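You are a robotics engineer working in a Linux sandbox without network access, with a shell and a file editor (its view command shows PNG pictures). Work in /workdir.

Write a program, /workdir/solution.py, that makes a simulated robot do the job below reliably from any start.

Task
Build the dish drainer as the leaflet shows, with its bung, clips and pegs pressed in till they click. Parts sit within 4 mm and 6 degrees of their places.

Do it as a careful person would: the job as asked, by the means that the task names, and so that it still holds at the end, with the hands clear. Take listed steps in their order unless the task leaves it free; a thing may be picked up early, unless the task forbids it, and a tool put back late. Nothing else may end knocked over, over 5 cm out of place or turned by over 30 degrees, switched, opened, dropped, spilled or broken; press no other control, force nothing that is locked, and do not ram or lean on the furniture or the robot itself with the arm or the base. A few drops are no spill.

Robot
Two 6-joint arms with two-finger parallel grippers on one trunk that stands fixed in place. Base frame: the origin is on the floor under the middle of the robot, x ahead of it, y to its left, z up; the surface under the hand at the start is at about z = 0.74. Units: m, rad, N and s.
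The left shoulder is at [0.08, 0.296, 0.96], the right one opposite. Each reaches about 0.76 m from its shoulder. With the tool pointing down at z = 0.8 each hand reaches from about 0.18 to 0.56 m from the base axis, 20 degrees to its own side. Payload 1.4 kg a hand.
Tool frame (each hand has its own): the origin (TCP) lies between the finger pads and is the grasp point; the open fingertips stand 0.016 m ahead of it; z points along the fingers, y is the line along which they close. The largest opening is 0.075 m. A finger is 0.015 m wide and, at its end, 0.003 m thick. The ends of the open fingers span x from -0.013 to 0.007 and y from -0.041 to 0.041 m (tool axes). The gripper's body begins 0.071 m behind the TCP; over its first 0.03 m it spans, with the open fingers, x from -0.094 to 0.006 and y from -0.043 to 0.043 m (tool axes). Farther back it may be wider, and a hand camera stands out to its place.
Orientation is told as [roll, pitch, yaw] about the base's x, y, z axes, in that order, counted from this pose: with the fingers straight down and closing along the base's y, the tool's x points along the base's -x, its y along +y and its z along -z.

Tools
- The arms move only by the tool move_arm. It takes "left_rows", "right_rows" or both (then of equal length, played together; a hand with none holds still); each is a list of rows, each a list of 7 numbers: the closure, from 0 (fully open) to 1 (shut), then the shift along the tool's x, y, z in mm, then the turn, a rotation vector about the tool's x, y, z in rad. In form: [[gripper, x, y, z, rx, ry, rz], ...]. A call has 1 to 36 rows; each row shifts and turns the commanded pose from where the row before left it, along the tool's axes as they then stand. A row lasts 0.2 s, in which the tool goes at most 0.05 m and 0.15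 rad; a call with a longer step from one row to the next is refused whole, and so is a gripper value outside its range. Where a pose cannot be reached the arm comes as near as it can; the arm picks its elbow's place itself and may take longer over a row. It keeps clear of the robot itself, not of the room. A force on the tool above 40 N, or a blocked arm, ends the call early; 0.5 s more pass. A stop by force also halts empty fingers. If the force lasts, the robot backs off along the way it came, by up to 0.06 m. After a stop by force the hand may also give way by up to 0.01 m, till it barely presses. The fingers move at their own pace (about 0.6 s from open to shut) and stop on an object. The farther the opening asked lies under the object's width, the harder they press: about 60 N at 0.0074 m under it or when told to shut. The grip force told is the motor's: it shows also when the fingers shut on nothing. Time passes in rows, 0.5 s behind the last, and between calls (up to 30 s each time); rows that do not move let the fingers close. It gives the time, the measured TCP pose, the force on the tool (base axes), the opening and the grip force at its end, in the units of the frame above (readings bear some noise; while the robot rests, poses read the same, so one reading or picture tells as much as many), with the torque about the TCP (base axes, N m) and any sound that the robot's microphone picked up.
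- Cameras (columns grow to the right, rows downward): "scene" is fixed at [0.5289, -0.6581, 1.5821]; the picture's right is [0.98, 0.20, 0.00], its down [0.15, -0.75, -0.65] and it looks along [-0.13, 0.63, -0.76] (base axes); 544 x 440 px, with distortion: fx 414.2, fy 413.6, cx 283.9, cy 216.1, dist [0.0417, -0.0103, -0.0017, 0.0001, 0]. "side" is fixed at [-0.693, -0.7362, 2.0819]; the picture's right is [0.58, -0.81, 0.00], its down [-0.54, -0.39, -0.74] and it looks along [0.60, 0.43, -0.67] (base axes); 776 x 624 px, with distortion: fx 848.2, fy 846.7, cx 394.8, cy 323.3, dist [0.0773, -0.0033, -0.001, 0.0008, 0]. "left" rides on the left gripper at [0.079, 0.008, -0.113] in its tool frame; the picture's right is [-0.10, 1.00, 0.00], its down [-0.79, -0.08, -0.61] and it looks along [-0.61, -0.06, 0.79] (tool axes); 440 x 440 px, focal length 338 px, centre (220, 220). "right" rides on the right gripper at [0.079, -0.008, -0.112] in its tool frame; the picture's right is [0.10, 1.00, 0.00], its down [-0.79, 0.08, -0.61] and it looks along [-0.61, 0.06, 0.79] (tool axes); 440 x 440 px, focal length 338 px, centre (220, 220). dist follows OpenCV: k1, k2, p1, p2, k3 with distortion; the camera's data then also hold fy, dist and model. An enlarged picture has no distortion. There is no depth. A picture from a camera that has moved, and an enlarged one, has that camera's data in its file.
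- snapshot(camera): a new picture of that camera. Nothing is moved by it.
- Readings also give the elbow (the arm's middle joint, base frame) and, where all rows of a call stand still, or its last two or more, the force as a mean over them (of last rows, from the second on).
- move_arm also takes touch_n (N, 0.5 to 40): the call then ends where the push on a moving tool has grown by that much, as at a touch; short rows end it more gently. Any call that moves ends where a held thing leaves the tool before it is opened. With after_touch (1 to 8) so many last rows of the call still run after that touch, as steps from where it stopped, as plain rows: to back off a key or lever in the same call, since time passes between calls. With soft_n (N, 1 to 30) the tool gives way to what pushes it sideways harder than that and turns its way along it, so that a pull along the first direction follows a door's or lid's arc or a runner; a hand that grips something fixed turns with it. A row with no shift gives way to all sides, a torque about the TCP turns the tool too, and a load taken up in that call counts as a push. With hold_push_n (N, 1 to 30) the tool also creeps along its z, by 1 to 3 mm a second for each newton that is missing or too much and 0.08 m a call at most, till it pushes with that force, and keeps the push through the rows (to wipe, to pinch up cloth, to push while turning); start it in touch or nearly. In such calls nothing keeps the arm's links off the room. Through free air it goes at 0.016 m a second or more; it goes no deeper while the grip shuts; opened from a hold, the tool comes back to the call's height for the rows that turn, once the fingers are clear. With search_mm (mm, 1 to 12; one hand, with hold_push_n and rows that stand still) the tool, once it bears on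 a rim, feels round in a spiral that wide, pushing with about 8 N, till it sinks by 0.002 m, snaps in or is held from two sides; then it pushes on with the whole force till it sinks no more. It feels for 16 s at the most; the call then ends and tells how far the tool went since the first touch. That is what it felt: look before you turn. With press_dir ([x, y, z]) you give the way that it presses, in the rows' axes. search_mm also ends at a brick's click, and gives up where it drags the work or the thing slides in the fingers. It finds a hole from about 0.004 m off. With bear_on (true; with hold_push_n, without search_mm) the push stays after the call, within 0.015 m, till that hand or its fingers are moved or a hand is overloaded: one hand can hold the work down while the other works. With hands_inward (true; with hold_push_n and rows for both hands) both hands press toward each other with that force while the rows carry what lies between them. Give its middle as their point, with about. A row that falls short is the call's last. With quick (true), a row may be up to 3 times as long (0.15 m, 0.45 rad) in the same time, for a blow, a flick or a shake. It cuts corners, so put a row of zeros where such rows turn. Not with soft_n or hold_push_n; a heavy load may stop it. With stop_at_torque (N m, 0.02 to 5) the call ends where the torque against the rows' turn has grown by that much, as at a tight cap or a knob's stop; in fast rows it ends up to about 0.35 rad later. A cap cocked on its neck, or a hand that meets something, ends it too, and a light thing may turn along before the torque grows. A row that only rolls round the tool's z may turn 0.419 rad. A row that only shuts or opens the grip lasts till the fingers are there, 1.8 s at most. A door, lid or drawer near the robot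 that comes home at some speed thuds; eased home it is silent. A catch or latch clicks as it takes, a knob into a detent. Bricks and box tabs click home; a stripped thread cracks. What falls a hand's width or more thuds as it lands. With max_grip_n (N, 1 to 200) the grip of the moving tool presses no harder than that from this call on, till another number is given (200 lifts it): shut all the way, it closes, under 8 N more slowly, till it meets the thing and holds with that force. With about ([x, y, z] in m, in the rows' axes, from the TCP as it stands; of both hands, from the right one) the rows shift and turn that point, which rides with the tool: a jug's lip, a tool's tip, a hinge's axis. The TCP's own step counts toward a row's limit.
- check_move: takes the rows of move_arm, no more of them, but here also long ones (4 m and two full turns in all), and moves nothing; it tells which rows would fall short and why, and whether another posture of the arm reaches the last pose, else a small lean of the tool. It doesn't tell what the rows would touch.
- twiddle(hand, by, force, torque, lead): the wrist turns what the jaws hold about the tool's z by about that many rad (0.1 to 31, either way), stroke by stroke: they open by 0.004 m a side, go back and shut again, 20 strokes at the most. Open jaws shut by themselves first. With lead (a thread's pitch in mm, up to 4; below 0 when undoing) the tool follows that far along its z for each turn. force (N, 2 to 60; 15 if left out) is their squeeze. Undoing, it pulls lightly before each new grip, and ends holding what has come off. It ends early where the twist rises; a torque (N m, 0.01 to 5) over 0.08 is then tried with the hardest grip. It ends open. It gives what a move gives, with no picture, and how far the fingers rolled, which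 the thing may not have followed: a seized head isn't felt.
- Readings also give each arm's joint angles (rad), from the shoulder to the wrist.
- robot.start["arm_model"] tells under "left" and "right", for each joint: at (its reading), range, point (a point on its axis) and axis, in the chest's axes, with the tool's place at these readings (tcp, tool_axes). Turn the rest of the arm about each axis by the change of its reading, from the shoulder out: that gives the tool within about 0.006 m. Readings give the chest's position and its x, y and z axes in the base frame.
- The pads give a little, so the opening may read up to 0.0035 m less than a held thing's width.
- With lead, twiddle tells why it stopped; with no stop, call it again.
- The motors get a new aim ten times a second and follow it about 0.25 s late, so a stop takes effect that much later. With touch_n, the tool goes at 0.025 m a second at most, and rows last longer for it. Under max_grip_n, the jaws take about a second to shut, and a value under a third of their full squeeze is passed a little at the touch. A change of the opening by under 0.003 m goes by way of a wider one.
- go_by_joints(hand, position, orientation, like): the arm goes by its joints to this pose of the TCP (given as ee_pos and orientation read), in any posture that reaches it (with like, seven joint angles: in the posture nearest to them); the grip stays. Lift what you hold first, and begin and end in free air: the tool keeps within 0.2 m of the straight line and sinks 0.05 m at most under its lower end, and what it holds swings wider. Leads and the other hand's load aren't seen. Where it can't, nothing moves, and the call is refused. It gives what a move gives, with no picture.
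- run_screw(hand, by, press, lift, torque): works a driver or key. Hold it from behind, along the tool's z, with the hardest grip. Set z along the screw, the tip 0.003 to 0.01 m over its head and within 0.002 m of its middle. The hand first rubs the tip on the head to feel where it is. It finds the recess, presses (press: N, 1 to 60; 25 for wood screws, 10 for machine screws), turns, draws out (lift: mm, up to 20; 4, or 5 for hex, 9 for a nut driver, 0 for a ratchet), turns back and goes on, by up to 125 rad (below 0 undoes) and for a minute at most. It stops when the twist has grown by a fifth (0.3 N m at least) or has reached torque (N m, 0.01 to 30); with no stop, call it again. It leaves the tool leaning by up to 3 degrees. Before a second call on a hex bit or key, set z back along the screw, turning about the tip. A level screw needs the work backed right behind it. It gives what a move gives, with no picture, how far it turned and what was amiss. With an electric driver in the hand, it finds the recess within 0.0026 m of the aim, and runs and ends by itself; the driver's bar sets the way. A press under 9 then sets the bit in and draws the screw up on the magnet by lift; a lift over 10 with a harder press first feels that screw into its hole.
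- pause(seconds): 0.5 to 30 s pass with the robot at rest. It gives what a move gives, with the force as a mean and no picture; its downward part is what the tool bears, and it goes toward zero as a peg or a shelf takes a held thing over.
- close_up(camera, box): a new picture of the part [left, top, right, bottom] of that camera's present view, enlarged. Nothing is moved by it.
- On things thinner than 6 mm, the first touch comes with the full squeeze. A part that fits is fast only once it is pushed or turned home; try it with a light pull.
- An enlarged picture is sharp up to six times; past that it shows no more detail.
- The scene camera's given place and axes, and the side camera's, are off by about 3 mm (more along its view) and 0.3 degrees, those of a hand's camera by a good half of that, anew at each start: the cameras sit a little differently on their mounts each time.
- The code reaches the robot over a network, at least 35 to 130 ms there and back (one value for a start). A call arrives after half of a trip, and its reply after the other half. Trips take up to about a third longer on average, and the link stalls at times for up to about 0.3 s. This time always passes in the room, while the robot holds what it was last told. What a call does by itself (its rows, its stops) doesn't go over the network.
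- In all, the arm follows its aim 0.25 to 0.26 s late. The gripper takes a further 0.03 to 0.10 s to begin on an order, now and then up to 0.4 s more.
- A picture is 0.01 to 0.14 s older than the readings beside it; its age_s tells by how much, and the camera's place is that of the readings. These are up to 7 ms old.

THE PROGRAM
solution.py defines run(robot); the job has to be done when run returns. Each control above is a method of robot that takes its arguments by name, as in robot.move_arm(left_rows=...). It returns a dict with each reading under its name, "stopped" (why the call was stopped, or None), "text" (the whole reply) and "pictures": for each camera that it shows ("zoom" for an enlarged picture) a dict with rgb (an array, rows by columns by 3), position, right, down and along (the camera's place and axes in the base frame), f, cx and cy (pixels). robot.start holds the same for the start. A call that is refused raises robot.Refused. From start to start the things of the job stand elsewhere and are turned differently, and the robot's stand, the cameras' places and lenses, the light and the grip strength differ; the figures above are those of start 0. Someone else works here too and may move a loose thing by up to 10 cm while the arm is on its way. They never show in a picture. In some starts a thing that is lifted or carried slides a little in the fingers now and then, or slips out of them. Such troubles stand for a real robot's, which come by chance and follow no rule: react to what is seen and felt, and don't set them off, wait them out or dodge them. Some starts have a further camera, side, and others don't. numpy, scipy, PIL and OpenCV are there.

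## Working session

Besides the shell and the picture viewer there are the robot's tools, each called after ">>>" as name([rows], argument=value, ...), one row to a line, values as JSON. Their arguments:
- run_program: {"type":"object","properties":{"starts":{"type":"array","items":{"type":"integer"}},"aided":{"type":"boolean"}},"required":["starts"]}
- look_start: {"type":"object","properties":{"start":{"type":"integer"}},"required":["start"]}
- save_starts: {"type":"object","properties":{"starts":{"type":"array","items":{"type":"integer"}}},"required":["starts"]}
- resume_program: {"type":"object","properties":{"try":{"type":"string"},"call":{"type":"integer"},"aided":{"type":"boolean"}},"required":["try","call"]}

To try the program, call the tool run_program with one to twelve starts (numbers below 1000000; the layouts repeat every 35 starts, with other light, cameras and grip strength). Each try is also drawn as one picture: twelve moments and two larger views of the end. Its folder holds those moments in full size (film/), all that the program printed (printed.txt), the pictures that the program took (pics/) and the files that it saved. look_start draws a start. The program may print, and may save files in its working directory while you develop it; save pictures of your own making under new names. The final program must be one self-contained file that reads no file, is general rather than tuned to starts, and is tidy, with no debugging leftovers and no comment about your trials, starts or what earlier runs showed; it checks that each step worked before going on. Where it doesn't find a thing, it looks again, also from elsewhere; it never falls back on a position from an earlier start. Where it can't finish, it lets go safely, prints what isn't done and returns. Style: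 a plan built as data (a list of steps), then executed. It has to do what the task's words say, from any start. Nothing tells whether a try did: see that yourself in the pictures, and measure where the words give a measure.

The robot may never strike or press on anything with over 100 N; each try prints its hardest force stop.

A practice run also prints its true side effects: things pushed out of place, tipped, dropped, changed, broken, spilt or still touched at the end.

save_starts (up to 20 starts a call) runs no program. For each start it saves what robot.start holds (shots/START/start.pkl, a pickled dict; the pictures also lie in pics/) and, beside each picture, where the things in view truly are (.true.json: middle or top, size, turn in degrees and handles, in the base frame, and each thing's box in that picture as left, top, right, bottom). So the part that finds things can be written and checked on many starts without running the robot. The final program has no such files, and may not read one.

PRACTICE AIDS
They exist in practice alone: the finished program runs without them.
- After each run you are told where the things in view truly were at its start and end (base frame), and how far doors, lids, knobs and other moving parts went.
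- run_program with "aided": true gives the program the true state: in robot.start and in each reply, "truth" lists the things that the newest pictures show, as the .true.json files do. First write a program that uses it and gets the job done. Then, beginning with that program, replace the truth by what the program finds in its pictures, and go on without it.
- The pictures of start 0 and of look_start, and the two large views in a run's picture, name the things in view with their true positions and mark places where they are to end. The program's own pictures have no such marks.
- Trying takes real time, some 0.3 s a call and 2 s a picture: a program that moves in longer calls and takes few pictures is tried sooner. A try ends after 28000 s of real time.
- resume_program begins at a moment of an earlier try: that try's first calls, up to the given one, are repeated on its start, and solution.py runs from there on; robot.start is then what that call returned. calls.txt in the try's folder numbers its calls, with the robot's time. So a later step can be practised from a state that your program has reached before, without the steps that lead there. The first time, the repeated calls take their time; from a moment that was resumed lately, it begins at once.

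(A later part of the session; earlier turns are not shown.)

```bash
cd /workdir && cat src/g_cell.py src/i_survey.py
```

```text
# ---------------------------------------------------------------- the workplace as seen so far

class Thing(Frame):
    def __init__(self, belief, kind):
        super().__init__(belief)
        self.kind, self.shape, self.known, self.fitted, self.pinned = kind, kind.shape, False, False, False

    def looseness(self, shift_mm, turn_deg):
        """The covariance for a shift and a turn about its middle: along the pads that hold it, or a fixture's along the table."""
        pivot, covariance = pose(self.shape.middle), spread(shift_mm, turn_deg)
        if isinstance(self.parent, Hand):
            pivot, covariance = inverse(self.local) @ PAD, covariance * ([1, 0.002] * 3 if self.pinned else [1, 0.05, 1, 1, 1, 1])
        elif not self.kind.grips:
            covariance = covariance * [1, 1, 0, 0, 0, 0.2]
        free = np.diag(1 - np.r_[0, 0, 0, np.zeros(3) if self.kind.axis is None else self.kind.axis]) @ carry_twist(pivot)
        return free @ covariance @ free.T

    @property
    def corners(self):
        return apply(self.place, self.shape.frame)

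    @property
    def middle(self):
        return apply(self.place, self.shape.middle[None])[0]


class Cell:
    """The robot, its cameras and the things before it."""

    SURE_FIT, GOOD_ENDS, ENOUGH_EDGE = 0.6, 0.28, 80

    def __init__(self, robot):
        self.robot = robot = Link(robot)
        self.belief, self.random = Belief(), np.random.default_rng(0)
        self.table = Frame(self.belief, None, level(0, 0, TABLE_Z), spread(np.array([0, 0, 1]), 0))
        self.arms = [Arm(robot, name, self.belief) for name in HANDS]
        self.cameras = [Camera(robot, name, self.belief) for name in ("scene", "side") if name in robot.start["pictures"]]
        self.stock = {name: [Thing(self.belief, kind) for _ in range(kind.count)] for name, kind in KINDS.items()}
        self.beam, self.tray, self.holder, self.cradle = (self.stock[name][0] for name in ("beam", "tray", "holder", "cradle"))
        self.beam.loosen(spread(0.5, 0.03))
        self.beam.known = True
        self.attempt, self.mishaps = None, []  # an arm and its tool's pose: the latest hold, and those that went wrong
        self.faults, self.extent = [], self.table_extent()
        self.room = [(POSTS, np.eye(4)), (WALL, level(0, self.extent[1, 1]))]

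    def table_extent(self):
        """The table's corners, near right and far left. A wall with a window sill runs along its left edge."""
        middle, half, step = np.array([0.55, 0.05]), np.array([0.5, 0.8]), 5 * MM
        green = sum(Search(c.lens, colour_maps(c.lens)["table"], middle, half, TABLE_Z, step).flat > 0.6 for c in self.cameras) > 0
        ends = [np.flatnonzero(green.sum(axis) > 20) for axis in (0, 1)]
        if min(map(len, ends)) < 80:
            return np.array([middle - 0.8 * half, middle + 0.7 * half])
        return middle - half + np.array([cells[[0, -1]] for cells in ends]).T * step

    @property
    def things(self):
        return [thing for group in self.stock.values() for thing in group if thing.known]

    def sway(self, lean_deg):
        """The rack has been touched: it may have shifted, its sides rocked in their slots, and its rods slid."""
        self.tray.loosen(self.tray.looseness(0.2, 0.15))
        for thing in self.things:
            if thing.fitted and thing.kind.name == "side":
                thing.loosen(spread(np.array([0.1, 0.2, 0]), np.array([lean_deg, 0, 0])))
            elif thing.fitted and thing.kind.name == "rod":
                thing.loosen(spread(np.array([0.1, lean_deg, 0]), 0))

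    def pack(self, fixture):
        """Count the parts in a fixture as pieces of it, till they have been seen one by one."""
        parts = [thing for group in self.stock.values() for thing in group if thing.parent is fixture]
        pieces = [Solid(apply(part.local, solid.corners) / MM, solid.material) for part in parts for solid in part.shape.solids]
        fixture.shape = Shape(fixture.kind.shape.solids + pieces, 5)
        for part in parts:
            part.known = False

    def over_tray(self, place):
        return self.tray.known and (abs((inverse(self.tray.place) @ place)[:2, 3]) < TRAY.high[:2]).all()

    def other(self, arm):
        return self.arms[arm is self.arms[0]]

    def robot_scene(self, camera):
        return self.room[:1] + [piece for arm in self.arms for i, piece in enumerate(arm.body(arm.hand.q, arm.gap))
                                if arm.camera is not camera or i < 3]

    def backdrop(self, camera, without):
        """All that is known but one thing, in a camera's axes."""
        scene = [(t.shape, t.place) for t in self.things if t is not without] + [(TABLE, self.table.place)]
        back = inverse(camera.place)
        return [(shape, back @ place) for shape, place in scene + self.robot_scene(camera)]

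    def fit(self, camera, view, thing, covariance=None, tries=1):
        """The best fit of a thing's edges in a picture, near where it is expected."""
        relative, doubt = self.belief.doubt(thing, camera)
        covariance = doubt if covariance is None else covariance
        view.place, others = camera.place, self.backdrop(camera, thing)
        best = Fit(view, [(thing.shape, relative)] + others, covariance)
        for _ in range(tries - 1):
            if best.score > self.SURE_FIT and best.ends > self.GOOD_ENDS:
                break
            start = nudged(relative, self.random.multivariate_normal(np.zeros(6), covariance))
            best = max(best, Fit(view, [(thing.shape, start)] + others, covariance / 2), key=lambda fit: fit.score + fit.ends / 3)
        return best

    def measure(self, camera, view, thing, tries=1, good=None):
        """Learn from a picture where a thing is. Gives whether it was seen there."""
        fit, good = self.fit(camera, view, thing, tries=tries), good or thing.kind.good_fit
        movable = not thing.fitted if thing.kind.grips else camera in self.cameras
        if fit.count and thing.known and movable and (fit.score < good + 0.1 or fit.surprise > 4):
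            relative, doubt = self.belief.doubt(thing, camera)
            slack = doubt + thing.looseness(4, 4)
            wide = self.fit(camera, view, thing, slack, 3)
            better = wide.score > max(fit.score + 0.14, good + 0.08) or (fit.surprise > 4 and wide.score > self.SURE_FIT)
            if better and wide.count >= self.ENOUGH_EDGE:
                off = np.linalg.solve(slack @ wide.information + np.eye(6), slack @ wide.information @ difference(relative, wide.place))
                thing.loosen(thing.looseness(1.5 + np.linalg.norm(off[:3]) / MM / 2, 1 + np.linalg.norm(off[3:]) / DEG / 2))
                fit = wide
        seen = fit.score > good and fit.surprise < 5
        if seen:
            trust = np.clip((fit.score - thing.kind.good_fit + 0.07) / 0.3, 0, 1) ** 2
            self.belief.learn(thing, camera, fit.place, fit.information * trust, fit.gradient * trust)
            self.keep_up(thing)
        return seen

    def keep_up(self, thing):
        """Nothing that lies on the table reaches down into it."""
        for _ in range(2 * (thing.parent is self.table)):
            lowest = thing.shape.corners[apply(thing.local, thing.shape.corners)[:, 2].argmin()]
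            depth, up = -apply(thing.local, lowest[None])[0, 2], thing.local[2, :3]
            slope = np.r_[up, np.cross(lowest, up)]
            if depth > MM:
                self.belief.learn(thing, self.table, shifted(thing.local, Z * depth), np.outer(slope, slope) / (0.5 * MM) ** 2)

    def look(self, camera, things, points=None, tries=1, good=None):
        """Take a picture of some points, or of the last thing, and measure each thing in it. Gives those seen."""
        points = things[-1].corners if points is None else points
        doubt = np.sqrt(np.trace(self.belief.doubt(things[-1], camera)[1][:3, :3]))
        view = camera.shoot(np.vstack([points + step * (2 * doubt + 5 * MM) for step in (X, Y, -X, -Y)]))
        return [thing for thing in things if view and self.measure(camera, view, thing, tries, good)]

    def refind(self, camera, thing, shift_mm, turn_deg, margin=0.08):
        """Seek a thing that may have slid and turned by about this much."""
        slack = thing.looseness(shift_mm, turn_deg)
        view = camera.shoot(np.vstack([thing.corners + step * 2 * shift_mm * MM for step in (X, Y, Z, -X, -Y, -Z)]))
        fit = view and self.fit(camera, view, thing, self.belief.doubt(thing, camera)[1] + slack, 14)
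        if not fit or fit.score < thing.kind.good_fit + margin or fit.count < self.ENOUGH_EDGE:
            return False
        thing.loosen(slack * 4)
        self.belief.learn(thing, camera, fit.place, fit.information, fit.gradient)
        self.keep_up(thing)
        return True

    def measure_fingers(self, arm):
        """Learn where the hand's camera sits from where the fingers show in its picture."""
        shape = Shape([Solid(solid.corners / MM + Y * side * arm.gap / MM / 2, "robot")
                       for side in (-1, 1) for solid in FINGERS[side].solids[:2]])
        view = arm.camera.shoot(apply(arm.hand.place, shape.frame))
        relative, covariance = self.belief.doubt(arm.hand, arm.camera)
        fit = Fit(view, [(shape, relative)] + self.backdrop(arm.camera, None), covariance)
        if fit.score > 0.55:
            self.belief.learn(arm.hand, arm.camera, fit.place, fit.information, fit.gradient)

    # ---- finding things anew

    def suits(self, camera, view, colour):
        """For each pixel, from 1 where it has a colour to -1 where not; 0 where something known explains it."""
        alike = {"steel": ("steel", "black", "plastic"), "black": ("steel", "black"), "wood": ("wood", "brown")}.get(colour, [colour])
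        back = inverse(camera.place)

        def uncovered(scene):
            scene = [(shape, back @ place) for shape, place in scene if apply(back @ place, shape.frame)[:, 2].max() > 0]
            return 1.0 - cv2.dilate(silhouette(scene, view.project, view.size), np.ones((5, 5)))

        suits = np.maximum(2 * colour_maps(view)[colour] - 1, -uncovered([(t.shape, t.place) for t in self.things if t.kind.grips]))
        explained = [(t.shape, t.place) for t in self.things if t.kind.colour in alike] + self.robot_scene(camera)
        return (suits * uncovered(explained) * (view.image.sum(2) > 0)).astype(np.float32)

    def guesses(self, camera, view, kind, zone):
        """Where in a zone of the table a picture seems to show a kind of thing, likeliest first."""
        shape, floor = self.missing(kind)[0].shape, self.table.place[2, 3]
        sizes = np.sort(shape.high - shape.low)
        step, pitch = np.clip(sizes[1] / 12, 1.5 * MM, 5 * MM), max(0.06, sizes[1] * 0.7)
        period = 360 if kind.axis is Y else 360 / len(kind.twins)
        yaws = np.arange(0, period / (1 + (kind.axis is Y)), np.clip(sizes[1] / sizes[2] * 60, 4, 8)) * DEG
        view.place, base = camera.place, floor + kind.standing
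        search = Search(view, self.suits(camera, view, kind.colour), zone.mean(0), np.ptp(zone, axis=0) / 2, base + shape.middle[2], step)
        places = [level(x, y, base, yaw) for x, y in search.spots(pitch, sizes[1] * min(sizes[2], pitch) * 0.3) for yaw in yaws]
        kept = []
        for score, place in sorted(search.best(shape, places, pitch * 0.6, 4 * step), key=lambda found: -found[0]):
            on_table = ((place[:2, 3] > self.extent[0] - 0.01) & (place[:2, 3] < self.extent[1] + 0.01)).all()
            if score > 0.3 and on_table and all(distance(place, other) > 0.03 or angle(place @ kind.twins, other).min() > 0.4 for _, other in kept):
                kept.append((score, place))
        return sorted(kept, key=lambda found: 0.2 * self.over_tray(found[1]) - found[0])

    def likeness(self, camera, view, thing, relative):
        """How well the colours inside and round a silhouette bear out a thing at this pose, up to 1."""
        kind, scene = thing.kind, [(thing.shape, relative)]

        def mean(colour, mask):
            return (self.suits(camera, view, colour) * mask).sum() / max(mask.sum(), 1)

        inside = silhouette(scene, view.project, view.size)
        around = cv2.dilate(inside, np.ones((2 * int(6 * MM * view.f / relative[2, 3]) + 3,) * 2)) - inside
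        colours = {solid.material for solid in kind.shape.solids} - {"hole"}
        within = min(mean(colour, silhouette(scene, view.project, view.size, colour)) for colour in colours)
        return 0.6 * within - 0.4 * mean(kind.colour, around)

    def confirm(self, camera, thing, place):
        """Check a guess in an enlarged picture, and take it on if it holds."""
        spots = apply(place, thing.shape.skin[::5])
        uneven = thing.kind.grips and any((t.shape.distance(apply(inverse(t.place), spots), 0.02) < 4 * MM).any() for t in self.things)
        sight = camera.place[:3, 3] - place[:3, 3]
        rise, lean = sight / sight[2] * (7 * MM if uneven else 0.3 * MM), 4 if uneven else 0.2
        upright = carry_twist(pose(turn=place[:3, :3].T))

        def doubt(shift_mm, turn_deg):
            lifted = np.outer(np.r_[rise, 0, 0, 0], np.r_[rise, 0, 0, 0])
            return upright @ (spread(np.array([shift_mm, shift_mm, 0.1]), np.array([lean, lean, turn_deg])) + lifted) @ upright.T

        before = thing.parent, thing.local
        thing.reset(self.table, inverse(self.table.place) @ shifted(place, rise * bool(uneven)), doubt(40, 20))
        view = camera.shoot(np.vstack([thing.corners + step * 0.015 for step in (X, Y, -X, -Y)]))
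        askew = np.sqrt(np.diag(self.belief.doubt(self.table, camera)[1])[3:].mean()) / DEG
        fit = view and self.fit(camera, view, thing, doubt(7, 5) + spread(2.3 + 3 * askew, 0.2 + askew), tries=5 + int(3 * askew))
        if fit and fit.score > thing.kind.good_fit and fit.ends > self.GOOD_ENDS and fit.count >= self.ENOUGH_EDGE \
                and fit.score + fit.ends + self.likeness(camera, view, thing, fit.place) / 2 > 1.05:
            self.belief.learn(thing, camera, fit.place, fit.information, fit.gradient)
            self.keep_up(thing)
            thing.known = True
        else:
            thing.reset(*before, doubt(5, 3))

    def missing(self, kind):
        return [thing for thing in self.stock[kind.name] if not thing.known]

    def find(self, camera, kinds, zone):
        """Look for the missing things of some kinds in one picture of a zone."""
        corners = np.array([(x, y, self.table.place[2, 3] + z) for x in zone[:, 0] for y in zone[:, 1] for z in (0, 0.08)])
        view = camera.shoot(corners) if any(map(self.missing, kinds)) else None
        for kind in kinds if view else ():
            for _, place in self.guesses(camera, view, kind, zone)[:len(self.missing(kind)) + 3] if self.missing(kind) else ():
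                if self.missing(kind) and not any(t.known and distance(t.place, place) < 0.012 for t in self.stock[kind.name]):
                    self.confirm(camera, self.missing(kind)[0], place)

# ---------------------------------------------------------------- getting to know the workplace

def travel(cell, arm, goal):
    load = arm.held and (arm.held.shape, arm.held.local)
    if not arm.follow(Space(cell, arm).route(goal, arm.gap, load)):
        raise Trouble("the %s arm was stopped on its way" % arm.name)


TABLE_TOP = np.array([(x, y, TABLE_Z) for x in np.arange(0.2, 0.7, 0.04) for y in np.arange(-0.48, 0.55, 0.04)])


def hidden(cell, arm, q, spots):
    """Which spots an arm in this posture hides from the scene camera."""
    lens = cell.cameras[0].lens
    back = inverse(lens.place)
    return lens.cast([(shape, back @ place) for shape, place in arm.body(q, arm.OPEN)], lens.project(apply(back, spots)))[0] >= 0


def park(cell, arm, work=(), spots=TABLE_TOP):
    """Fold an arm back to where it hides the fewest spots, away from the poses that the other hand is to work in."""
    other = cell.other(arm)
    bodies = [piece for tool in work for piece in other.body(other.hand.joints_for(tool)[0], other.OPEN)]
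    inward = np.arange(-20 if arm.name == "left" else -95, 81, 25) * DEG  # the left arm has the wall beside it
    postures = np.array([[arm.side * swivel, -0.55, 1.95, 1.35, np.pi / 2, 0] for swivel in inward])
    free = Space(cell, arm, also=bodies).clearance(postures, arm.OPEN, 0.03)
    costs = [hidden(cell, arm, q, spots).sum() + 4 * abs(q[0]) + 1e5 * (0.03 - clear) - 5 * np.allclose(q, arm.goal)
             + sum(500 * max(0, 0.36 - np.linalg.norm((arm.hand.pose_at(q) - tool)[:2, 3])) for tool in work)
             for q, clear in zip(postures, free)]
    goal = postures[np.argmin(costs)]
    if abs(goal - arm.goal).max() > 0.01:
        travel(cell, arm, goal)


def viewpoint(cell, arm, target, unlike=(), lowest=0.9):
    """A posture from which the hand's camera sees a point past the fingers, as unlike some others as may be."""
    count, mount = 600, arm.camera.local
    turn = Rotation.from_euler("zyx", cell.random.uniform(-1, 1, (count, 3)) * [2, 0.7, 0.7]).as_matrix() @ FINGERS_DOWN
    sight = mount[:3, 3] + (mount[:3, :3] @ unit(Z - 0.3 * Y)) * cell.random.uniform(0.24, 0.36, (count, 1))
    places = pose(target - (turn @ sight[..., None])[..., 0], turn)
    postures, room = arm.hand.joints_for(places)
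    postures = postures[(room > 0.12) & (places[:, 2, 3] > lowest) & (places[:, 0, 3] > 0.28 - 0.1 * (target[0] < 0.35))]
    novelty = np.minimum.reduce([np.linalg.norm(postures - q, axis=1) for q in unlike] + [np.full(len(postures), 1.3)])
    space = Space(cell, arm)
    for q in postures[np.argsort(0.25 * np.linalg.norm(postures - arm.goal, axis=1) - novelty)][:60]:
        if space.clearance(q[None], arm.gap, 0.05)[0] > 0.045:
            return q
    return None


def calibrate(cell, arm):
    """Look at the tray and its neighbours from several postures, to learn where the hand truly is."""
    used, successes = [], 0
    near = min((cell.holder, cell.cradle), key=lambda thing: np.linalg.norm(thing.middle - arm.kinematics.base))
    while successes < 5:
        if len(used) > 18:
            raise Trouble("the %s hand's camera does not make out the tray" % arm.name)
        thing = near if successes == 3 and len(used) < 6 and near.known else cell.tray
        q = viewpoint(cell, arm, thing.middle + Y * arm.side * 0.05 * (thing is cell.tray), used, 0.93 if successes < 2 else 0.87)
        good = max(0.6 - 0.012 * (len(used) - successes), 0.48) if thing is cell.tray else 0.44
        used.append(arm.goal if q is None else q)
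        if q is None:
            continue
        travel(cell, arm, q)
        if not cell.look(arm.camera, [thing], tries=8, good=good):
            arm.hand.forget(0.4)
            successes = min(successes, 2)
            if not cell.look(arm.camera, [thing], tries=14, good=good):
                continue
        successes += 1
        if successes in (1, 4):
            cell.measure_fingers(arm)
            arm.set_gap(0.03)
    park(cell, arm)


def stocked(cell):
    """Where the holder and the cradle keep their parts: kind, fixture and pose on it."""
    return [*(("side", cell.holder, at_mm(0, y, BOARD)) for y in HOLDER_SLOTS),
            *(("peg", cell.holder, at_mm(x, HOLDER_PEG_Y, BOARD + 3)) for x in HOLDER_PEGS),
            ("divider", cell.holder, at_mm(*HOLDER_DIVIDER, BOARD)),
            *(("rod", cell.cradle, at_mm(x, 0, CRADLE_ROD_Z)) for x in range(-120, 121, 40))]


def check_stock(cell, camera, kinds):
    """See which of the fixtures' places hold a missing part of some kinds."""
    for fixture in (cell.holder, cell.cradle):
        places = [(KINDS[name], local) for name, owner, local in stocked(cell)
                  if owner is fixture and KINDS[name] in kinds and cell.missing(KINDS[name])]
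        view = camera.shoot(np.vstack([fixture.corners + Z * rise for rise in (0, 0.08)])) if fixture.known and places else None
        if not view or not cell.measure(camera, view, fixture):
            continue
        fixture.shape = fixture.kind.shape
        for kind, local in places:
            if cell.missing(kind) and not any(t.known and distance(t.place, fixture.place @ local) < 0.025 for t in cell.stock[kind.name]):
                thing = cell.missing(kind)[0]
                thing.reset(fixture, local, spread(np.array([0.8, 6 if kind.name == "rod" else 0.8, 0.5]), np.array([1, 1, 0.5])))
                thing.known = cell.measure(camera, view, thing)


def zones(cell, middle, size):
    return np.clip(middle[:2] + np.array([[-1], [1]]) * size / 2, cell.extent[0] - 0.04, cell.extent[1] + 0.04)


def views_past_arms(cell):
    """The fixed cameras; and the scene camera again, with the arms parked elsewhere, while they have hidden anything."""
    yield from cell.cameras
    unseen = TABLE_TOP
    for _ in range(2):
        unseen = unseen[np.any([hidden(cell, arm, arm.goal, unseen) for arm in cell.arms], 0)]
        if len(unseen) < 5:
            return
        for arm in cell.arms:
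            park(cell, arm, spots=unseen)
        yield cell.cameras[0]


def search_all(cell, names, spots, size):
    """Look for what is missing with the fixed cameras, then from close by with the hands' cameras."""
    kinds = [KINDS[name] for name in names]
    for camera in views_past_arms(cell):
        check_stock(cell, camera, kinds)
        for spot in spots:
            cell.find(camera, kinds, zones(cell, spot, size))
        if not any(map(cell.missing, kinds)):
            return
    for spot in spots:
        for step in ((-0.1, 0, 0), (0.1, 0, 0)):
            if not any(map(cell.missing, kinds)):
                return
            target = spot + step
            arm = min(cell.arms, key=lambda a: np.linalg.norm(target - a.kinematics.base))
            park(cell, cell.other(arm))
            q = viewpoint(cell, arm, target)
            if q is not None:
                travel(cell, arm, q)
                check_stock(cell, arm.camera, kinds)
                cell.find(arm.camera, kinds, zones(cell, target, np.minimum(size, 0.6)))


def whole_table(cell):
    return [cell.tray.middle + (x, y, 0) for x, y in ((-0.12, 0), (0, -0.36), (-0.02, 0.36))], np.array([0.66, 0.52])


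def find_fixtures(cell, spots, size):
    """Look for the tray, the leaflet and the stands, and see which parts the stands hold."""
    search_all(cell, ("tray", "leaflet", "holder", "cradle"), spots, size)
    for arm in cell.arms:
        park(cell, arm)
    for camera in cell.cameras:
        if cell.tray.known:
            cell.look(camera, [cell.tray])
        check_stock(cell, camera, KINDS.values())
    for fixture in (cell.holder, cell.cradle):
        fixture.shape = fixture.kind.shape if fixture.known else fixture.shape


def follow_fixtures(cell):
    """Make sure that the tray and the stands are where they were, or find them anew. Gives those that have moved."""
    before = {fixture: fixture.place for fixture in (cell.tray, cell.holder, cell.cradle) if fixture.known}
    for fixture, place in before.items():
        fixture.known = any([cell.look(camera, [fixture]) for camera in cell.cameras])
        if not fixture.known and fixture is not cell.tray:
            cell.pack(fixture)
    gone = [place[:3, 3] for fixture, place in before.items() if not fixture.known]
    if gone:
        find_fixtures(cell, gone, np.array([0.7, 0.8]))
        cell.tray.known = True  # if it is only hidden from the fixed cameras, those of the hands will see it
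    return [fixture for fixture, place in before.items() if distance(place, fixture.place) > 4 * MM]


def survey(cell):
    """Find the tray and the parts, and learn how the cameras and arms truly stand."""
    for name, fixture, local in stocked(cell):
        if fixture is cell.holder:
            next(thing for thing in cell.stock[name] if thing.parent is None).reset(fixture, local, spread(0, 0))
    cell.pack(cell.holder)
    for arm in cell.arms:
        park(cell, arm)
    cell.look(cell.cameras[0], [cell.beam])
    find_fixtures(cell, [np.array([0.5, 0.05, TABLE_Z])], np.array([0.8, 1.4]))
    if not cell.tray.known:
        raise Trouble("the tray is nowhere to be seen")
    for arm in cell.arms:
        calibrate(cell, arm)
    if not (cell.holder.known and cell.cradle.known):
        find_fixtures(cell, *whole_table(cell))
    search_all(cell, ("side", "peg", "divider", "pot", "bung", "handle clip", "long clip", "rod"), *whole_table(cell))
    say('missing',[tag(t) for g in cell.stock.values() for t in g if not t.known]); checkpoint(cell,'survey')  #D


def recheck(cell, part):
    """Measure anew where the loose parts of a kind lie; those that don't show count as missing."""
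    for thing in cell.stock[part]:
        if thing.known and not thing.fitted:
            thing.known = any([cell.refind(camera, thing, 6, 5) for camera in cell.cameras])


def take_stock(cell, part):
    """Find anew what has been lost from sight."""
    follow_fixtures(cell)
    for thing in cell.missing(KINDS[part]):
        if thing.parent is not None:
            search_all(cell, [part], [np.r_[thing.middle[:2], TABLE_Z]], np.array([0.42, 0.42]))
    search_all(cell, [part], *whole_table(cell))
    say('missing',[tag(t) for g in cell.stock.values() for t in g if not t.known])  #D
```

```bash
cd /workdir && cat src/c_parts.py src/c_qkinds.py src/d_wfind.py src/m_job.py
```

```text
# ---------------------------------------------------------------- the kit, in mm
# Each part has its origin at the middle of its foot and lies as in the finished drainer:
# x from the low end of the sides to the high end, y from the pegs to the pot.

FLOOR = 5
SLOT_Y, SLOT_TOP = 105, 26
SOCKET_Y, SOCKET_XS, SOCKET_TOP = -147.1, (75, 25, -25, -75), 17.7
DRAIN_X, DRAIN_TOP = -45, 10.8
POCKET_Y, POCKET_TOP = 145.1, 19.2
LOW_NOTCHES, LOW_BED, LOW_TOP = (1, -25, -51, -77), 36.6, 49.4
HIGH_NOTCHES, HIGH_BED, HIGH_TOP = (78.2, 54.2, 30.2), 107, 120
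CLIP_LEG, PEG_SHANK = 9.5, 11
BOARD, CRADLE_ROD_Z = 8, 21
HOLDER_SLOTS, HOLDER_PEGS, HOLDER_PEG_Y, HOLDER_DIVIDER = (65, 0), (82.5, 27.5, -27.5, -82.5), -70, (-160, -60)


def comb(ends, notches, bed, top):
    """The teeth of a side, their corners chamfered."""
    marks = [ends[0], *(x for notch in sorted(notches) for x in about(notch, 11)), ends[1]]
    return [Solid([(x, y, z) for y in (-3.8, 3.8) for x, z in
                   ((a, bed), (b, bed), (a, top - 1.6), (b, top - 1.6),
                    (a + 1.6 * (a != ends[0]), top), (b - 1.6 * (b != ends[1]), top))], "brown")
            for a, b in zip(marks[::2], marks[1::2])]


def clip(length, leg_x):
    return [box(about(0, length), (-7.3, 7.3), (CLIP_LEG, 17.2), "black")] + \
           [box(about(x, 8.7), (side * 4.4, side * 7.3), (0, CLIP_LEG), "black") for x in (-leg_x, leg_x) for side in (-1, 1)]


def handle():
    path = [(29, 17.2, 0)] + [(17 + 12 * np.cos(a), 31.4 + 12 * np.sin(a), a) for a in np.linspace(0, np.pi / 2, 4)]
    path += [(-x, z, np.pi - a) for x, z, a in path[::-1]]
    angles = np.arange(12)[:, None] * np.pi / 6
    rings = [(x, 0, z) + 4.9 * (np.cos(angles) * (np.cos(a), 0, np.sin(a)) + np.sin(angles) * Y) for x, z, a in path]
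    return [Solid(np.vstack(pair), "black") for pair in zip(rings, rings[1:])]


TRAY = Shape([box((-105, 105), (-176.1, 176.1), (2.6, FLOOR), "plastic"),
              *walls((0, 0), (204, 346.2), 3, (FLOOR, 13.5), "plastic"),
              *(w for y in (SLOT_Y, -SLOT_Y) for w in walls((0, y), (181.2, 9.1), 4.6, (FLOOR, SLOT_TOP), "plastic")),
              *(s for x in SOCKET_XS for s in socket(x, SOCKET_Y, (FLOOR, SOCKET_TOP), 19.5, 8.6, "plastic")),
              *socket(DRAIN_X, 0, (FLOOR, DRAIN_TOP), 29.7, 16.3, "plastic"),
              *walls((0, POCKET_Y), (97.5, 47.6), 2.8, (FLOOR, POCKET_TOP), "plastic")], 4)
HOLDER = Shape([box((-199, 102), (-100, 90), (0, BOARD), "wood"),
                *(w for y in HOLDER_SLOTS for w in walls((0, y), (182, 9.5), 4.7, (BOARD, 22.6), "wood")),
                *(turned([(BOARD, 21.6), (21, 21.6)], "wood", (x, HOLDER_PEG_Y, 0)) for x in HOLDER_PEGS),
                *walls(HOLDER_DIVIDER, (4.5, 41), 3.5, (BOARD, 23), "wood")], 5)
CRADLE = Shape([box((-147.3, 147.3), (-80, 80), (0, BOARD), "wood"),
                *(box((-145, 145), about(y, 10), (BOARD, 16.5), "wood") for y in (-70, 70)),
                *(box(np.clip(about(x, 26), -145, 145), about(y, 10), (16.5, 23.5), "wood")
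                  for x in range(-140, 141, 40) for y in (-70, 70))], 5)
SIDE = Shape([box((-90, 90), (-3.8, 3.8), (0, LOW_BED), "brown"), box((18.2, 90), (-3.8, 3.8), (LOW_BED, HIGH_BED), "brown"),
              *comb((-90, 18.2), LOW_NOTCHES, LOW_BED, LOW_TOP), *comb((18.2, 90), HIGH_NOTCHES, HIGH_BED, HIGH_TOP)])
ROD = Shape([turned([(-110.5, 10), (110.5, 10)], "steel", axis=Y),
             *(turned([(end * 110.5, 13), (end * 115.5, 13)], "black", axis=Y) for end in (-1, 1))])
LONG_CLIP = Shape(clip(104, 26))
HANDLE_CLIP = Shape(clip(72, 12) + handle())
BUNG = Shape([turned([(0, 16), (6.2, 16)], "blue"), turned([(6.2, 26), (9, 26)], "blue"),
              turned([(9, 12), (23, 12), (24, 10)], "blue")])
PEG = Shape([turned([(0, 7.6), (PEG_SHANK, 7.6)], "brown"), turned([(PEG_SHANK, 15.9), (14.5, 15.9)], "brown"),
             turned([(14.5, 11.6), (98.4, 11.6), (103, 7)], "brown")])
POT = Shape([box((-48, 48), (-23, 23), (0, 3), "plastic"), *walls((0, 0), (90.2, 40.2), 2.9, (3, 84.5), "plastic"),
             *(box((a * 2.2, a * 5.9), (b * 16.3, b * 20.1), (3, 80.7), "plastic") for a in (-1, 1) for b in (-1, 1))])
DIVIDER = Shape([box((-1.5, 1.5), (-19.5, 19.5), (0, 100), "black")])


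# ---------------------------------------------------------------- the gripper, in tool axes

def finger(side):
    """A finger, its pad lying in the plane y = 0."""
    tip, knee, root, top = ([(x, side * y, z) for x in xs for y in ys] for z, xs, ys in (
        (16, (-6.5, 6.2), (0, 2.7)), (-7.5, (-27, 6.2), (0.4, 6.3)),
        (-50.5, (-68, 6.6), (4.4, 23.6)), (-58, (-74, 6.6), (4.4, 24))))
    return Shape([Solid(tip + knee, "robot"), Solid(knee + root, "robot"), Solid(root + top, "robot"),
                  box((-97, -60), (side * 4, side * 24), (-67, -50), "robot"),
                  box((-94, 6.6), (-side * 38, side * 24), (-68, -58), "robot")])


FINGERS = {side: finger(side) for side in (-1, 1)}
PALM = Shape([box((-94, 6), (-43, 43), (-85, -68), "robot"), box((-95, -75), (-15, 15), (-107, -84), "robot"),
              turned([(-85, 58), (-200, 58)], "robot", (-44, 0, 0), sides=12)], 8)
HAND_CAMERA = Shape([box((72, 101), (-21, 21), (-136, -107), "robot"), box((-20, 80), (-12, 12), (-135, -112), "robot")], 8)


# ---------------------------------------------------------------- the surroundings

TABLE_Z = 0.74
TABLE = Shape([box((-1500, 1500), (-1500, 1500), (-40, 0), "table")])
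LEAFLET = Shape([Solid([(x + t, y, z) for x, z in ((0, 0), (153, 260)) for y in (-207, 207) for t in (0, 3)], "plastic"),
                 box((3, 190), (-205, 205), (0, 1), "plastic")], 8)
BEAM = Shape([box((-65, 164.5), (-433, 433), (797, 859), "black")], 7)
POSTS = Shape([turned([(859, 70), (1600, 70)], "robot", (-45, 0, 0), sides=8),
               *(turned([(859, 116), (965, 116)], "robot", (60, y, 0), sides=12) for y in (-300, 300))], 15)
WALL = Shape([box((-400, 900), (45, 50), (700, 1400), "robot"), box((-400, 650), (-50, 50), (1140, 1260), "robot")], 20)

# ---------------------------------------------------------------- kinds of things and ways to hold them

PAD = at_mm(0, 0, 9)


@dataclass
class Grip:
    place: np.ndarray  # the tool's pose in the part's axes
    width: float
    cost: float
    skew: float = 0.0  # the angle between the pads and the faces that they close on


def grips(spots, closing, width, tilts, skews=(0,), both_ways=False):
    """Grips from above with the pads at (x, y, z, cost) spots, leaning about the line along which they close."""
    return [Grip(at_mm(x, y, z) @ pose(turn=np.c_[np.cross(way, -Z), way, -Z] @ rot(X * skew * DEG) @ rot(-Y * tilt * DEG))
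                 @ inverse(PAD), width * MM, cost + (skew / 20) ** 2, skew * DEG)
            for x, y, z, cost in spots for tilt in tilts for skew in skews for way in (closing, -closing)[:1 + both_ways]]


def turns(axis, step):
    return pose(turn=rot(np.arange(0, 360, step)[:, None] * DEG * axis))


@dataclass(eq=False)
class Kind:
    name: str
    shape: Shape
    colour: str
    count: int = 1
    twins: np.ndarray = field(default_factory=lambda: turns(Z, 360))  # the turns that leave it looking the same
    grips: list = field(default_factory=list)
    axis: np.ndarray = None  # if it is round
    sunk: float = 0.0  # how deep it sits in its seat
    slant: tuple = (0, 0)  # tilts (degrees) that dip its foot into the seat along x and y; below 0 if it hooks over it
    bite: float = 4 * MM  # how far it has to dip in till the seat guides it
    draw: float = 4.0  # the sideways force that its seat can take
    rough: list = field(default_factory=list)  # grips that only do for fetching it from an awkward place

    @property
    def standing(self):
        """The height of its origin when it stands on the table."""
        return max(0.0, -self.shape.low[2])

    @property
    def good_fit(self):
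        """The share of its outline that has to show in a picture; steel mirrors what lies round it."""
        return 0.3 if self.colour == "steel" else 0.42

    @property
    def straddles(self):
        return self.name.endswith("clip")

    def slants(self):
        """The ways in which it can be drawn into its seat, each with the shift and tilt to start from."""
        along, across = self.slant
        ways = [unit(np.array([x, y, 0])) for x in ((-1, 1) if along else (0,)) for y in (-1, 1)]
        return [(way, np.r_[-1.7 * MM * way, np.sign(way[[1, 0]]) * [-across * DEG, along * DEG], 0]) for way in ways]

    @property
    def stands(self):
        return self.name not in ("divider", "peg")

    @property
    def foot(self):
        """Two points far apart that tell whether it is in its seat."""
        half = self.shape.high * (X, Y)[self.shape.high[:2].argmax()]
        return np.array([half, -half])


TILTS = (-25, -12, 0, 10, 20, 30, 40, 50, 60)
SKEWS = (-36, -27, -18, -9, 0, 9, 18, 27, 36)
KINDS = {kind.name: kind for kind in (
    Kind("beam", BEAM, "black"),
    Kind("tray", TRAY, "plastic"),
    Kind("leaflet", LEAFLET, "plastic"),
    Kind("holder", HOLDER, "wood"),
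    Kind("cradle", CRADLE, "wood", 1, turns(Z, 180)),
    Kind("side", SIDE, "brown", 2, sunk=21 * MM, slant=(1.2, 8),
         grips=grips([(30, 0, 94, 0), (42, 0, 100, 0.2), (30, 0, 75, 0.2), (0, 0, 33, 0.6), (-35, 0, 33, 3), (72, 0, 97, 2.5)],
                     Y, 8, TILTS, both_ways=True)),
    Kind("peg", PEG, "brown", 4, turns(Z, 15), axis=Z, sunk=11 * MM, slant=(8, 8),
         grips=grips([(0, 0, 80, 0), (0, 0, 60, 0.1)], Y, 12, TILTS)),
    Kind("divider", DIVIDER, "black", 1, turns(Z, 180), sunk=81 * MM, slant=(12, 12), bite=8 * MM, draw=1.2,
         grips=grips([(0, y, z, abs(y) / 60 + (z < 90) / 3) for y in (0, -13, 13) for z in (94, 68, 48, 32)],
                     X, 3, (-60, -50, -38, *TILTS, 70)) + grips([(0, 0, 94.5, 1.5)], Y, 39, TILTS)),
    Kind("pot", POT, "plastic", 1, turns(Z, 180), sunk=14 * MM, slant=(2, 4),
         grips=grips([(0, 0, 70, 0), (25, 0, 70, 0.5), (-25, 0, 70, 0.5)], Y, 46, TILTS)
         + grips([(x, 21.5, 73, 1) for x in (-26, 26)], Y, 2.9, TILTS[:-3], both_ways=True)
         + grips([(46.5, 0, 73, 1.2)], X, 2.9, TILTS[:-3], both_ways=True),
         rough=grips([(x, 0, 76, 0) for x in (-36, 0, 36)], Y, 46, TILTS[2::2], SKEWS[2:-2:2])
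         + grips([(x, 21.5, 77, 1) for x in (-30, 30)], Y, 2.9, TILTS[::2], SKEWS, True)
         + grips([(46.5, 0, 77, 1)], X, 2.9, TILTS[::2], SKEWS, True)),
    Kind("bung", BUNG, "blue", 1, turns(Z, 15), axis=Z, sunk=6 * MM, slant=(6, 6),
         grips=grips([(0, 0, 19, 0)], Y, 12, TILTS[1:4]) + grips([(0, 0, 21.5, 0.2)], Y, 12, TILTS),
         rough=grips([(0, 0, 21.5, 0)], Y, 12, TILTS, SKEWS)),
    Kind("handle clip", HANDLE_CLIP, "black", 2, turns(Z, 180), sunk=9 * MM, slant=(0, -12),
         grips=grips([(0, 0, 18, 0), (0, 0, 20, 0.3), (12, 0, 19, 0.5), (-12, 0, 19, 0.5)], Y, 14.6, TILTS),
         rough=grips([(0, 0, 43.4, 0), (-22, 0, 42, 0.4), (22, 0, 42, 0.4), (-29, 0, 32, 0.7), (29, 0, 32, 0.7)], Y, 9.8, TILTS[::2], SKEWS)),
    Kind("long clip", LONG_CLIP, "black", 2, turns(Z, 180), sunk=9 * MM, slant=(0, -12),
         grips=grips([(0, 0, 17, 0), (0, 0, 19, 0.3), (20, 0, 18, 0.6), (-20, 0, 18, 0.6)], Y, 14.6, TILTS),
         rough=grips([(x, 0, 14, abs(x) / 80) for x in (-42, 0, 42)], Y, 14.6, TILTS[::2], SKEWS)),
    Kind("rod", ROD, "steel", 7, (turns(Z, 180)[:, None] @ turns(Y, 6)).reshape(-1, 4, 4), axis=Y, sunk=13 * MM, slant=(0, -2.5),
         grips=grips([(0, y, 1.5, (y / 40) ** 2) for y in (0, -20, 20, -40, 40)], X, 10, (-30, -15, 0, 15, 30, 45)),
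         rough=grips([(0, y, z, (y / 70) ** 2 + (z - 1.5) ** 2 / 3) for y in (-99, -80, -55, 0, 55, 80, 99) for z in (1.5, 3, 4.3, 5.3)],
                     X, 10, (-30, -15, 0, 14, 26, 36, 45))),
)}

# ---------------------------------------------------------------- looking for things by colour and silhouette

def colour_maps(view):
    """For each material, how well each pixel suits it (0 to 1), judged against the table's colour."""
    logs = np.log(cv2.GaussianBlur(view.image, (0, 0), 0.9) + 8)

    def features(colour):
        red, green, blue = np.moveaxis(colour, -1, 0)
        return green - (red + blue) / 2, red - blue, (red + green + blue) / 3

    def above(value, limit, width):
        return (0.5 + 0.5 * np.tanh((value - limit) / width)).astype(np.float32)

    tint, warmth, light = features(logs)
    greenish = (tint > 0.07) & (abs(warmth - 0.1) < 0.22) & (light > 3.8)
    table = np.median(logs[greenish], 0) if greenish.mean() > 0.02 else np.median(light) + np.array([0.01, 0.07, -0.08])
    bleached = 0.55 * np.maximum(light - 5, 0)  # the warmth that bright light takes from wood
    tint, warmth, light = features(logs - table)
    blue = above(-warmth, 0.4, 0.12)
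    green = above(tint - 0.16 * np.maximum(warmth - 0.05, 0), -0.06, 0.025) * (1 - blue)
    green *= above(light, -1.0, 0.15)
    black = above(-light, 0.15, 0.15) * above(-warmth, -0.25, 0.08) * (1 - blue) * (1 - green)
    wood = above(warmth + bleached, 0.2, 0.07) * (1 - green)
    grey = (1 - green) * (1 - blue) * above(-warmth, -0.3, 0.08)
    return {"table": green, "blue": blue, "black": black, "wood": wood, "steel": grey,
            "brown": wood * above(-light, 0.3, 0.25), "plastic": grey * above(light, -0.7, 0.2)}


def silhouette(scene, to_pixels, size, material=None):
    """The pixels that a scene of (shape, pose) covers; `to_pixels` projects points."""
    mask = np.zeros(size[::-1], np.uint8)
    for shape, place in scene:
        for solid in (solid for solid in shape.solids if material in (None, solid.material)):
            spots = to_pixels(apply(place, solid.corners))
            hull = cv2.convexHull(np.rint(np.clip(spots - 0.5, -2e4, 2e4) * 8).astype(np.int32))
            cv2.fillConvexPoly(mask, hull, 1, shift=3)
    return mask


class Search:
    """A picture laid flat on a level plane, in which a shape's silhouette is sought."""

    def __init__(self, view, suits, middle, half, height, step):
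        """`suits` runs from -1 (not its colour) through 0 (hidden) to 1."""
        self.eye, self.height, self.step = view.place[:3, 3], height, step
        self.corner, self.size = np.array(middle[:2]) - half, np.rint(2 * np.ones(2) * half / step).astype(int)
        cells = np.stack(np.meshgrid(*map(np.arange, self.size)), -1) + 0.5
        points = np.dstack([self.corner + cells * step, np.full(self.size[::-1], height)])
        spots = (view.project(apply(inverse(view.place), points)) - 0.5).astype(np.float32)
        self.flat = cv2.remap(suits, spots[..., 0], spots[..., 1], cv2.INTER_LINEAR, borderValue=0)

    def _to_cells(self, points):
        share = (self.eye[2] - self.height) / np.maximum(self.eye[2] - points[:, 2:], 0.02)
        return (self.eye[:2] + (points[:, :2] - self.eye[:2]) * share - self.corner) / self.step

    def best(self, shape, places, reach, rim):
        """Slide each pose by up to `reach` each way; gives the best (score, pose) of each, a perfect score being 1."""
        slide, ring = int(reach / self.step) + 1, max(2, round(rim / self.step))
        found = []
        for place in places:
            spots = self._to_cells(apply(place, shape.corners))
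            low = np.floor(spots.min(0)).astype(int) - ring - 1
            size = np.ceil(spots.max(0)).astype(int) + ring + 1 - low
            if size.max() > 400:
                continue
            patch = cv2.getRectSubPix(self.flat, tuple((size + 2 * slide).tolist()), tuple(low + (size - 1) / 2))
            inside = silhouette([(shape, place)], lambda points: self._to_cells(points) - low, size)
            around = cv2.dilate(inside, np.ones((2 * ring + 1,) * 2)) - inside
            pattern = (0.6 * inside / inside.sum() - 0.4 * around / around.sum()).astype(np.float32)
            _, score, _, at = cv2.minMaxLoc(cv2.matchTemplate(patch, pattern, cv2.TM_CCORR))
            found.append((score, shifted(place, np.r_[(np.array(at) - slide) * self.step, 0])))
        return found

    def spots(self, pitch, least_area):
        """Middles of the squares that hold enough of the colour."""
        cells = max(1, round(pitch / self.step))
        area = cv2.boxFilter((self.flat > 0.2).astype(np.float32), -1, (cells * 3 // 2,) * 2, normalize=False)
        rows, columns = np.nonzero(area[cells // 2::cells, cells // 2::cells] * self.step ** 2 > least_area)
        return self.corner + (np.c_[columns, rows] * cells + cells // 2) * self.step

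# ---------------------------------------------------------------- carrying out the plan

def fetch(cell, step, later):
    """Take a part for a step. Gives the arm that then holds it, and the seat or stop that it is bound for."""
    planner = Planner(cell, step, later)
    move = planner.move() or planner.clearing() or Planner(cell, step, later, least=-MM).move()
    if not move:
        raise Stranded("no %s is within reach" % step.part)
    thing, arm, last = move.thing, move.take.arm, move.put.tool(move.goal.place(cell))
    say('=====',tag(thing),arm.name,'cost %.1f'%move.cost,((move.take.grip.place@PAD)[:3,3]*1e3).round(),'lean %.0f'%(np.arccos(-move.take.tool(thing.place)[2,2])/DEG),'relay' if move.goal is not step else 'handover' if move.meeting else '')  #D
    park(cell, cell.other(arm), [move.take.tool(thing.place), move.meeting[1].tool(move.meeting[0]) if move.meeting else last])
    pick(cell, thing, move.take)
    if move.meeting:
        hand_over(cell, *move.meeting)
        park(cell, arm, [last])
    return move.put.arm, move.goal


def advance(cell, step, later):
    """Bring a part to a step's seat, or to where the other hand can take it on."""
    arm, goal, cell.attempt = next((arm for arm in cell.arms if arm.held), None), step, None
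    if arm:
        check_hold(cell, arm)
        park(cell, cell.other(arm), [Placing(cell, arm, step).tool(0)])
    else:
        arm, goal = fetch(cell, step, later)
    thing = arm.held
    put(cell, arm, goal)
    if goal is step:
        step.thing, thing.fitted = thing, True


def set_aside(cell, arm):
    """Put down what an arm holds: in a free place of its own if it can, else flat on the table."""
    thing, unseen = arm.held, []
    for stop in free_places(cell, thing) + (free_patches(cell, thing)[::4] if thing.kind.stands else []):
        try:
            if stop.stand not in unseen:
                return put(cell, arm, stop)
        except Lost as lost:
            unseen.append(lost.thing)
        except Trouble:
            pass
        if thing in unseen or not arm.held:
            break
    if arm.held and not arm.empty:
        lay_down(cell, arm)
    arm.held, thing.known = None, False


def lay_down(cell, arm):
    """Lower what an arm holds onto a free patch of the table till it touches, and let go."""
    thing, space, found = arm.held, Space(cell, arm), []
    hang = arm.hand.place[2, 3] - thing.corners[:, 2].min()
    for stop in free_patches(cell, thing):
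        step = np.r_[(stop.place(cell)[:3, 3] - thing.middle)[:2], space.floor + hang + 0.03 - arm.hand.place[2, 3]]
        tools = np.array([shifted(arm.hand.place, step + Z * rise) for rise in (0, 0.05, -0.05)])
        postures, room = arm.hand.joints_for(tools)
        if room.min() > 0.05:
            lowered = [shifted(tools[0], -Z * 0.025) @ thing.local]
            found.append((space.gaps(thing.shape, np.array(lowered), 0.08, tips=1.0)[0] + space.clearance(postures[:2], arm.gap, 0.03).min(), postures[1]))
    if found:
        travel(cell, arm, max(found, key=lambda patch: patch[0])[1])
    arm.shift(-Z * (arm.hand.place[2, 3] - TABLE_Z), pace=5 * MM, touch_n=6)
    arm.set_gap(min(arm.gap + 0.02, arm.OPEN))
    thing.hand_to(cell.table)


def withdraw(cell, lost=None):
    """Get both hands empty and out of the way."""
    for arm in cell.arms:
        if arm.held and arm.empty:
            arm.held.hand_to(cell.table)
            arm.held.known, arm.held = False, None
        elif arm.held is lost and lost:
            lay_down(cell, arm)
            arm.held = None
        elif arm.held:
            set_aside(cell, arm)
    if lost:
        lost.known = False
    for arm in cell.arms:
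        park(cell, arm)


def recover(cell, trouble, part):
    """Clear the hands, and look anew at whatever the trouble puts in doubt."""
    lost = getattr(trouble, "thing", None)
    if lost and not lost.kind.grips:
        for arm in cell.arms:
            park(cell, arm)
        if follow_fixtures(cell) and any(arm.held and arm.held.kind.name == part for arm in cell.arms):
            return
        lost = None
    withdraw(cell, lost)
    if isinstance(trouble, Stranded):
        recheck(cell, part)
    take_stock(cell, part)
    if isinstance(trouble, Jammed):
        trouble.arm.hand.forget(0.5)
        calibrate(cell, trouble.arm)


def carry_out(cell, step, later):
    """Do one step, trying again after a mishap."""
    pending, count = None, 0
    for _ in range(14):
        try:
            if pending:
                recover(cell, pending, step.part)
            pending = None
            advance(cell, step, later)
        except Trouble as trouble:
            say('TROUBLE',trouble); checkpoint(cell,'trouble')  #D
            pending, count = trouble, count + 1
            cell.mishaps += [cell.attempt] if cell.attempt else []
            if count > 6:
                raise
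        checkpoint(cell,'done')  #D
        if step.thing:
            return
    raise Trouble("the %s does not get to its seat" % step.part)


def build(cell, plan):
    for number, step in enumerate(plan):
        if not step.thing:
            carry_out(cell, step, plan[number + 1:])
            close_catches(cell, plan)
    withdraw(cell)
    straighten(cell, plan)
    close_catches(cell, plan)


def run(robot):
    cell, plan = Cell(robot), leaflet()
    try:
        survey(cell)
        build(cell, plan)
    except Trouble as trouble:
        cell.faults.append(str(trouble))
    try:
        withdraw(cell)
    except Trouble as trouble:
        cell.faults.append("the hands are not clear: %s" % trouble)
    cell.faults += ["%s not fitted" % step.part for step in plan if not step.thing]
    print("Not done: %s." % "; ".join(cell.faults) if cell.faults else "The dish drainer is built.")
```

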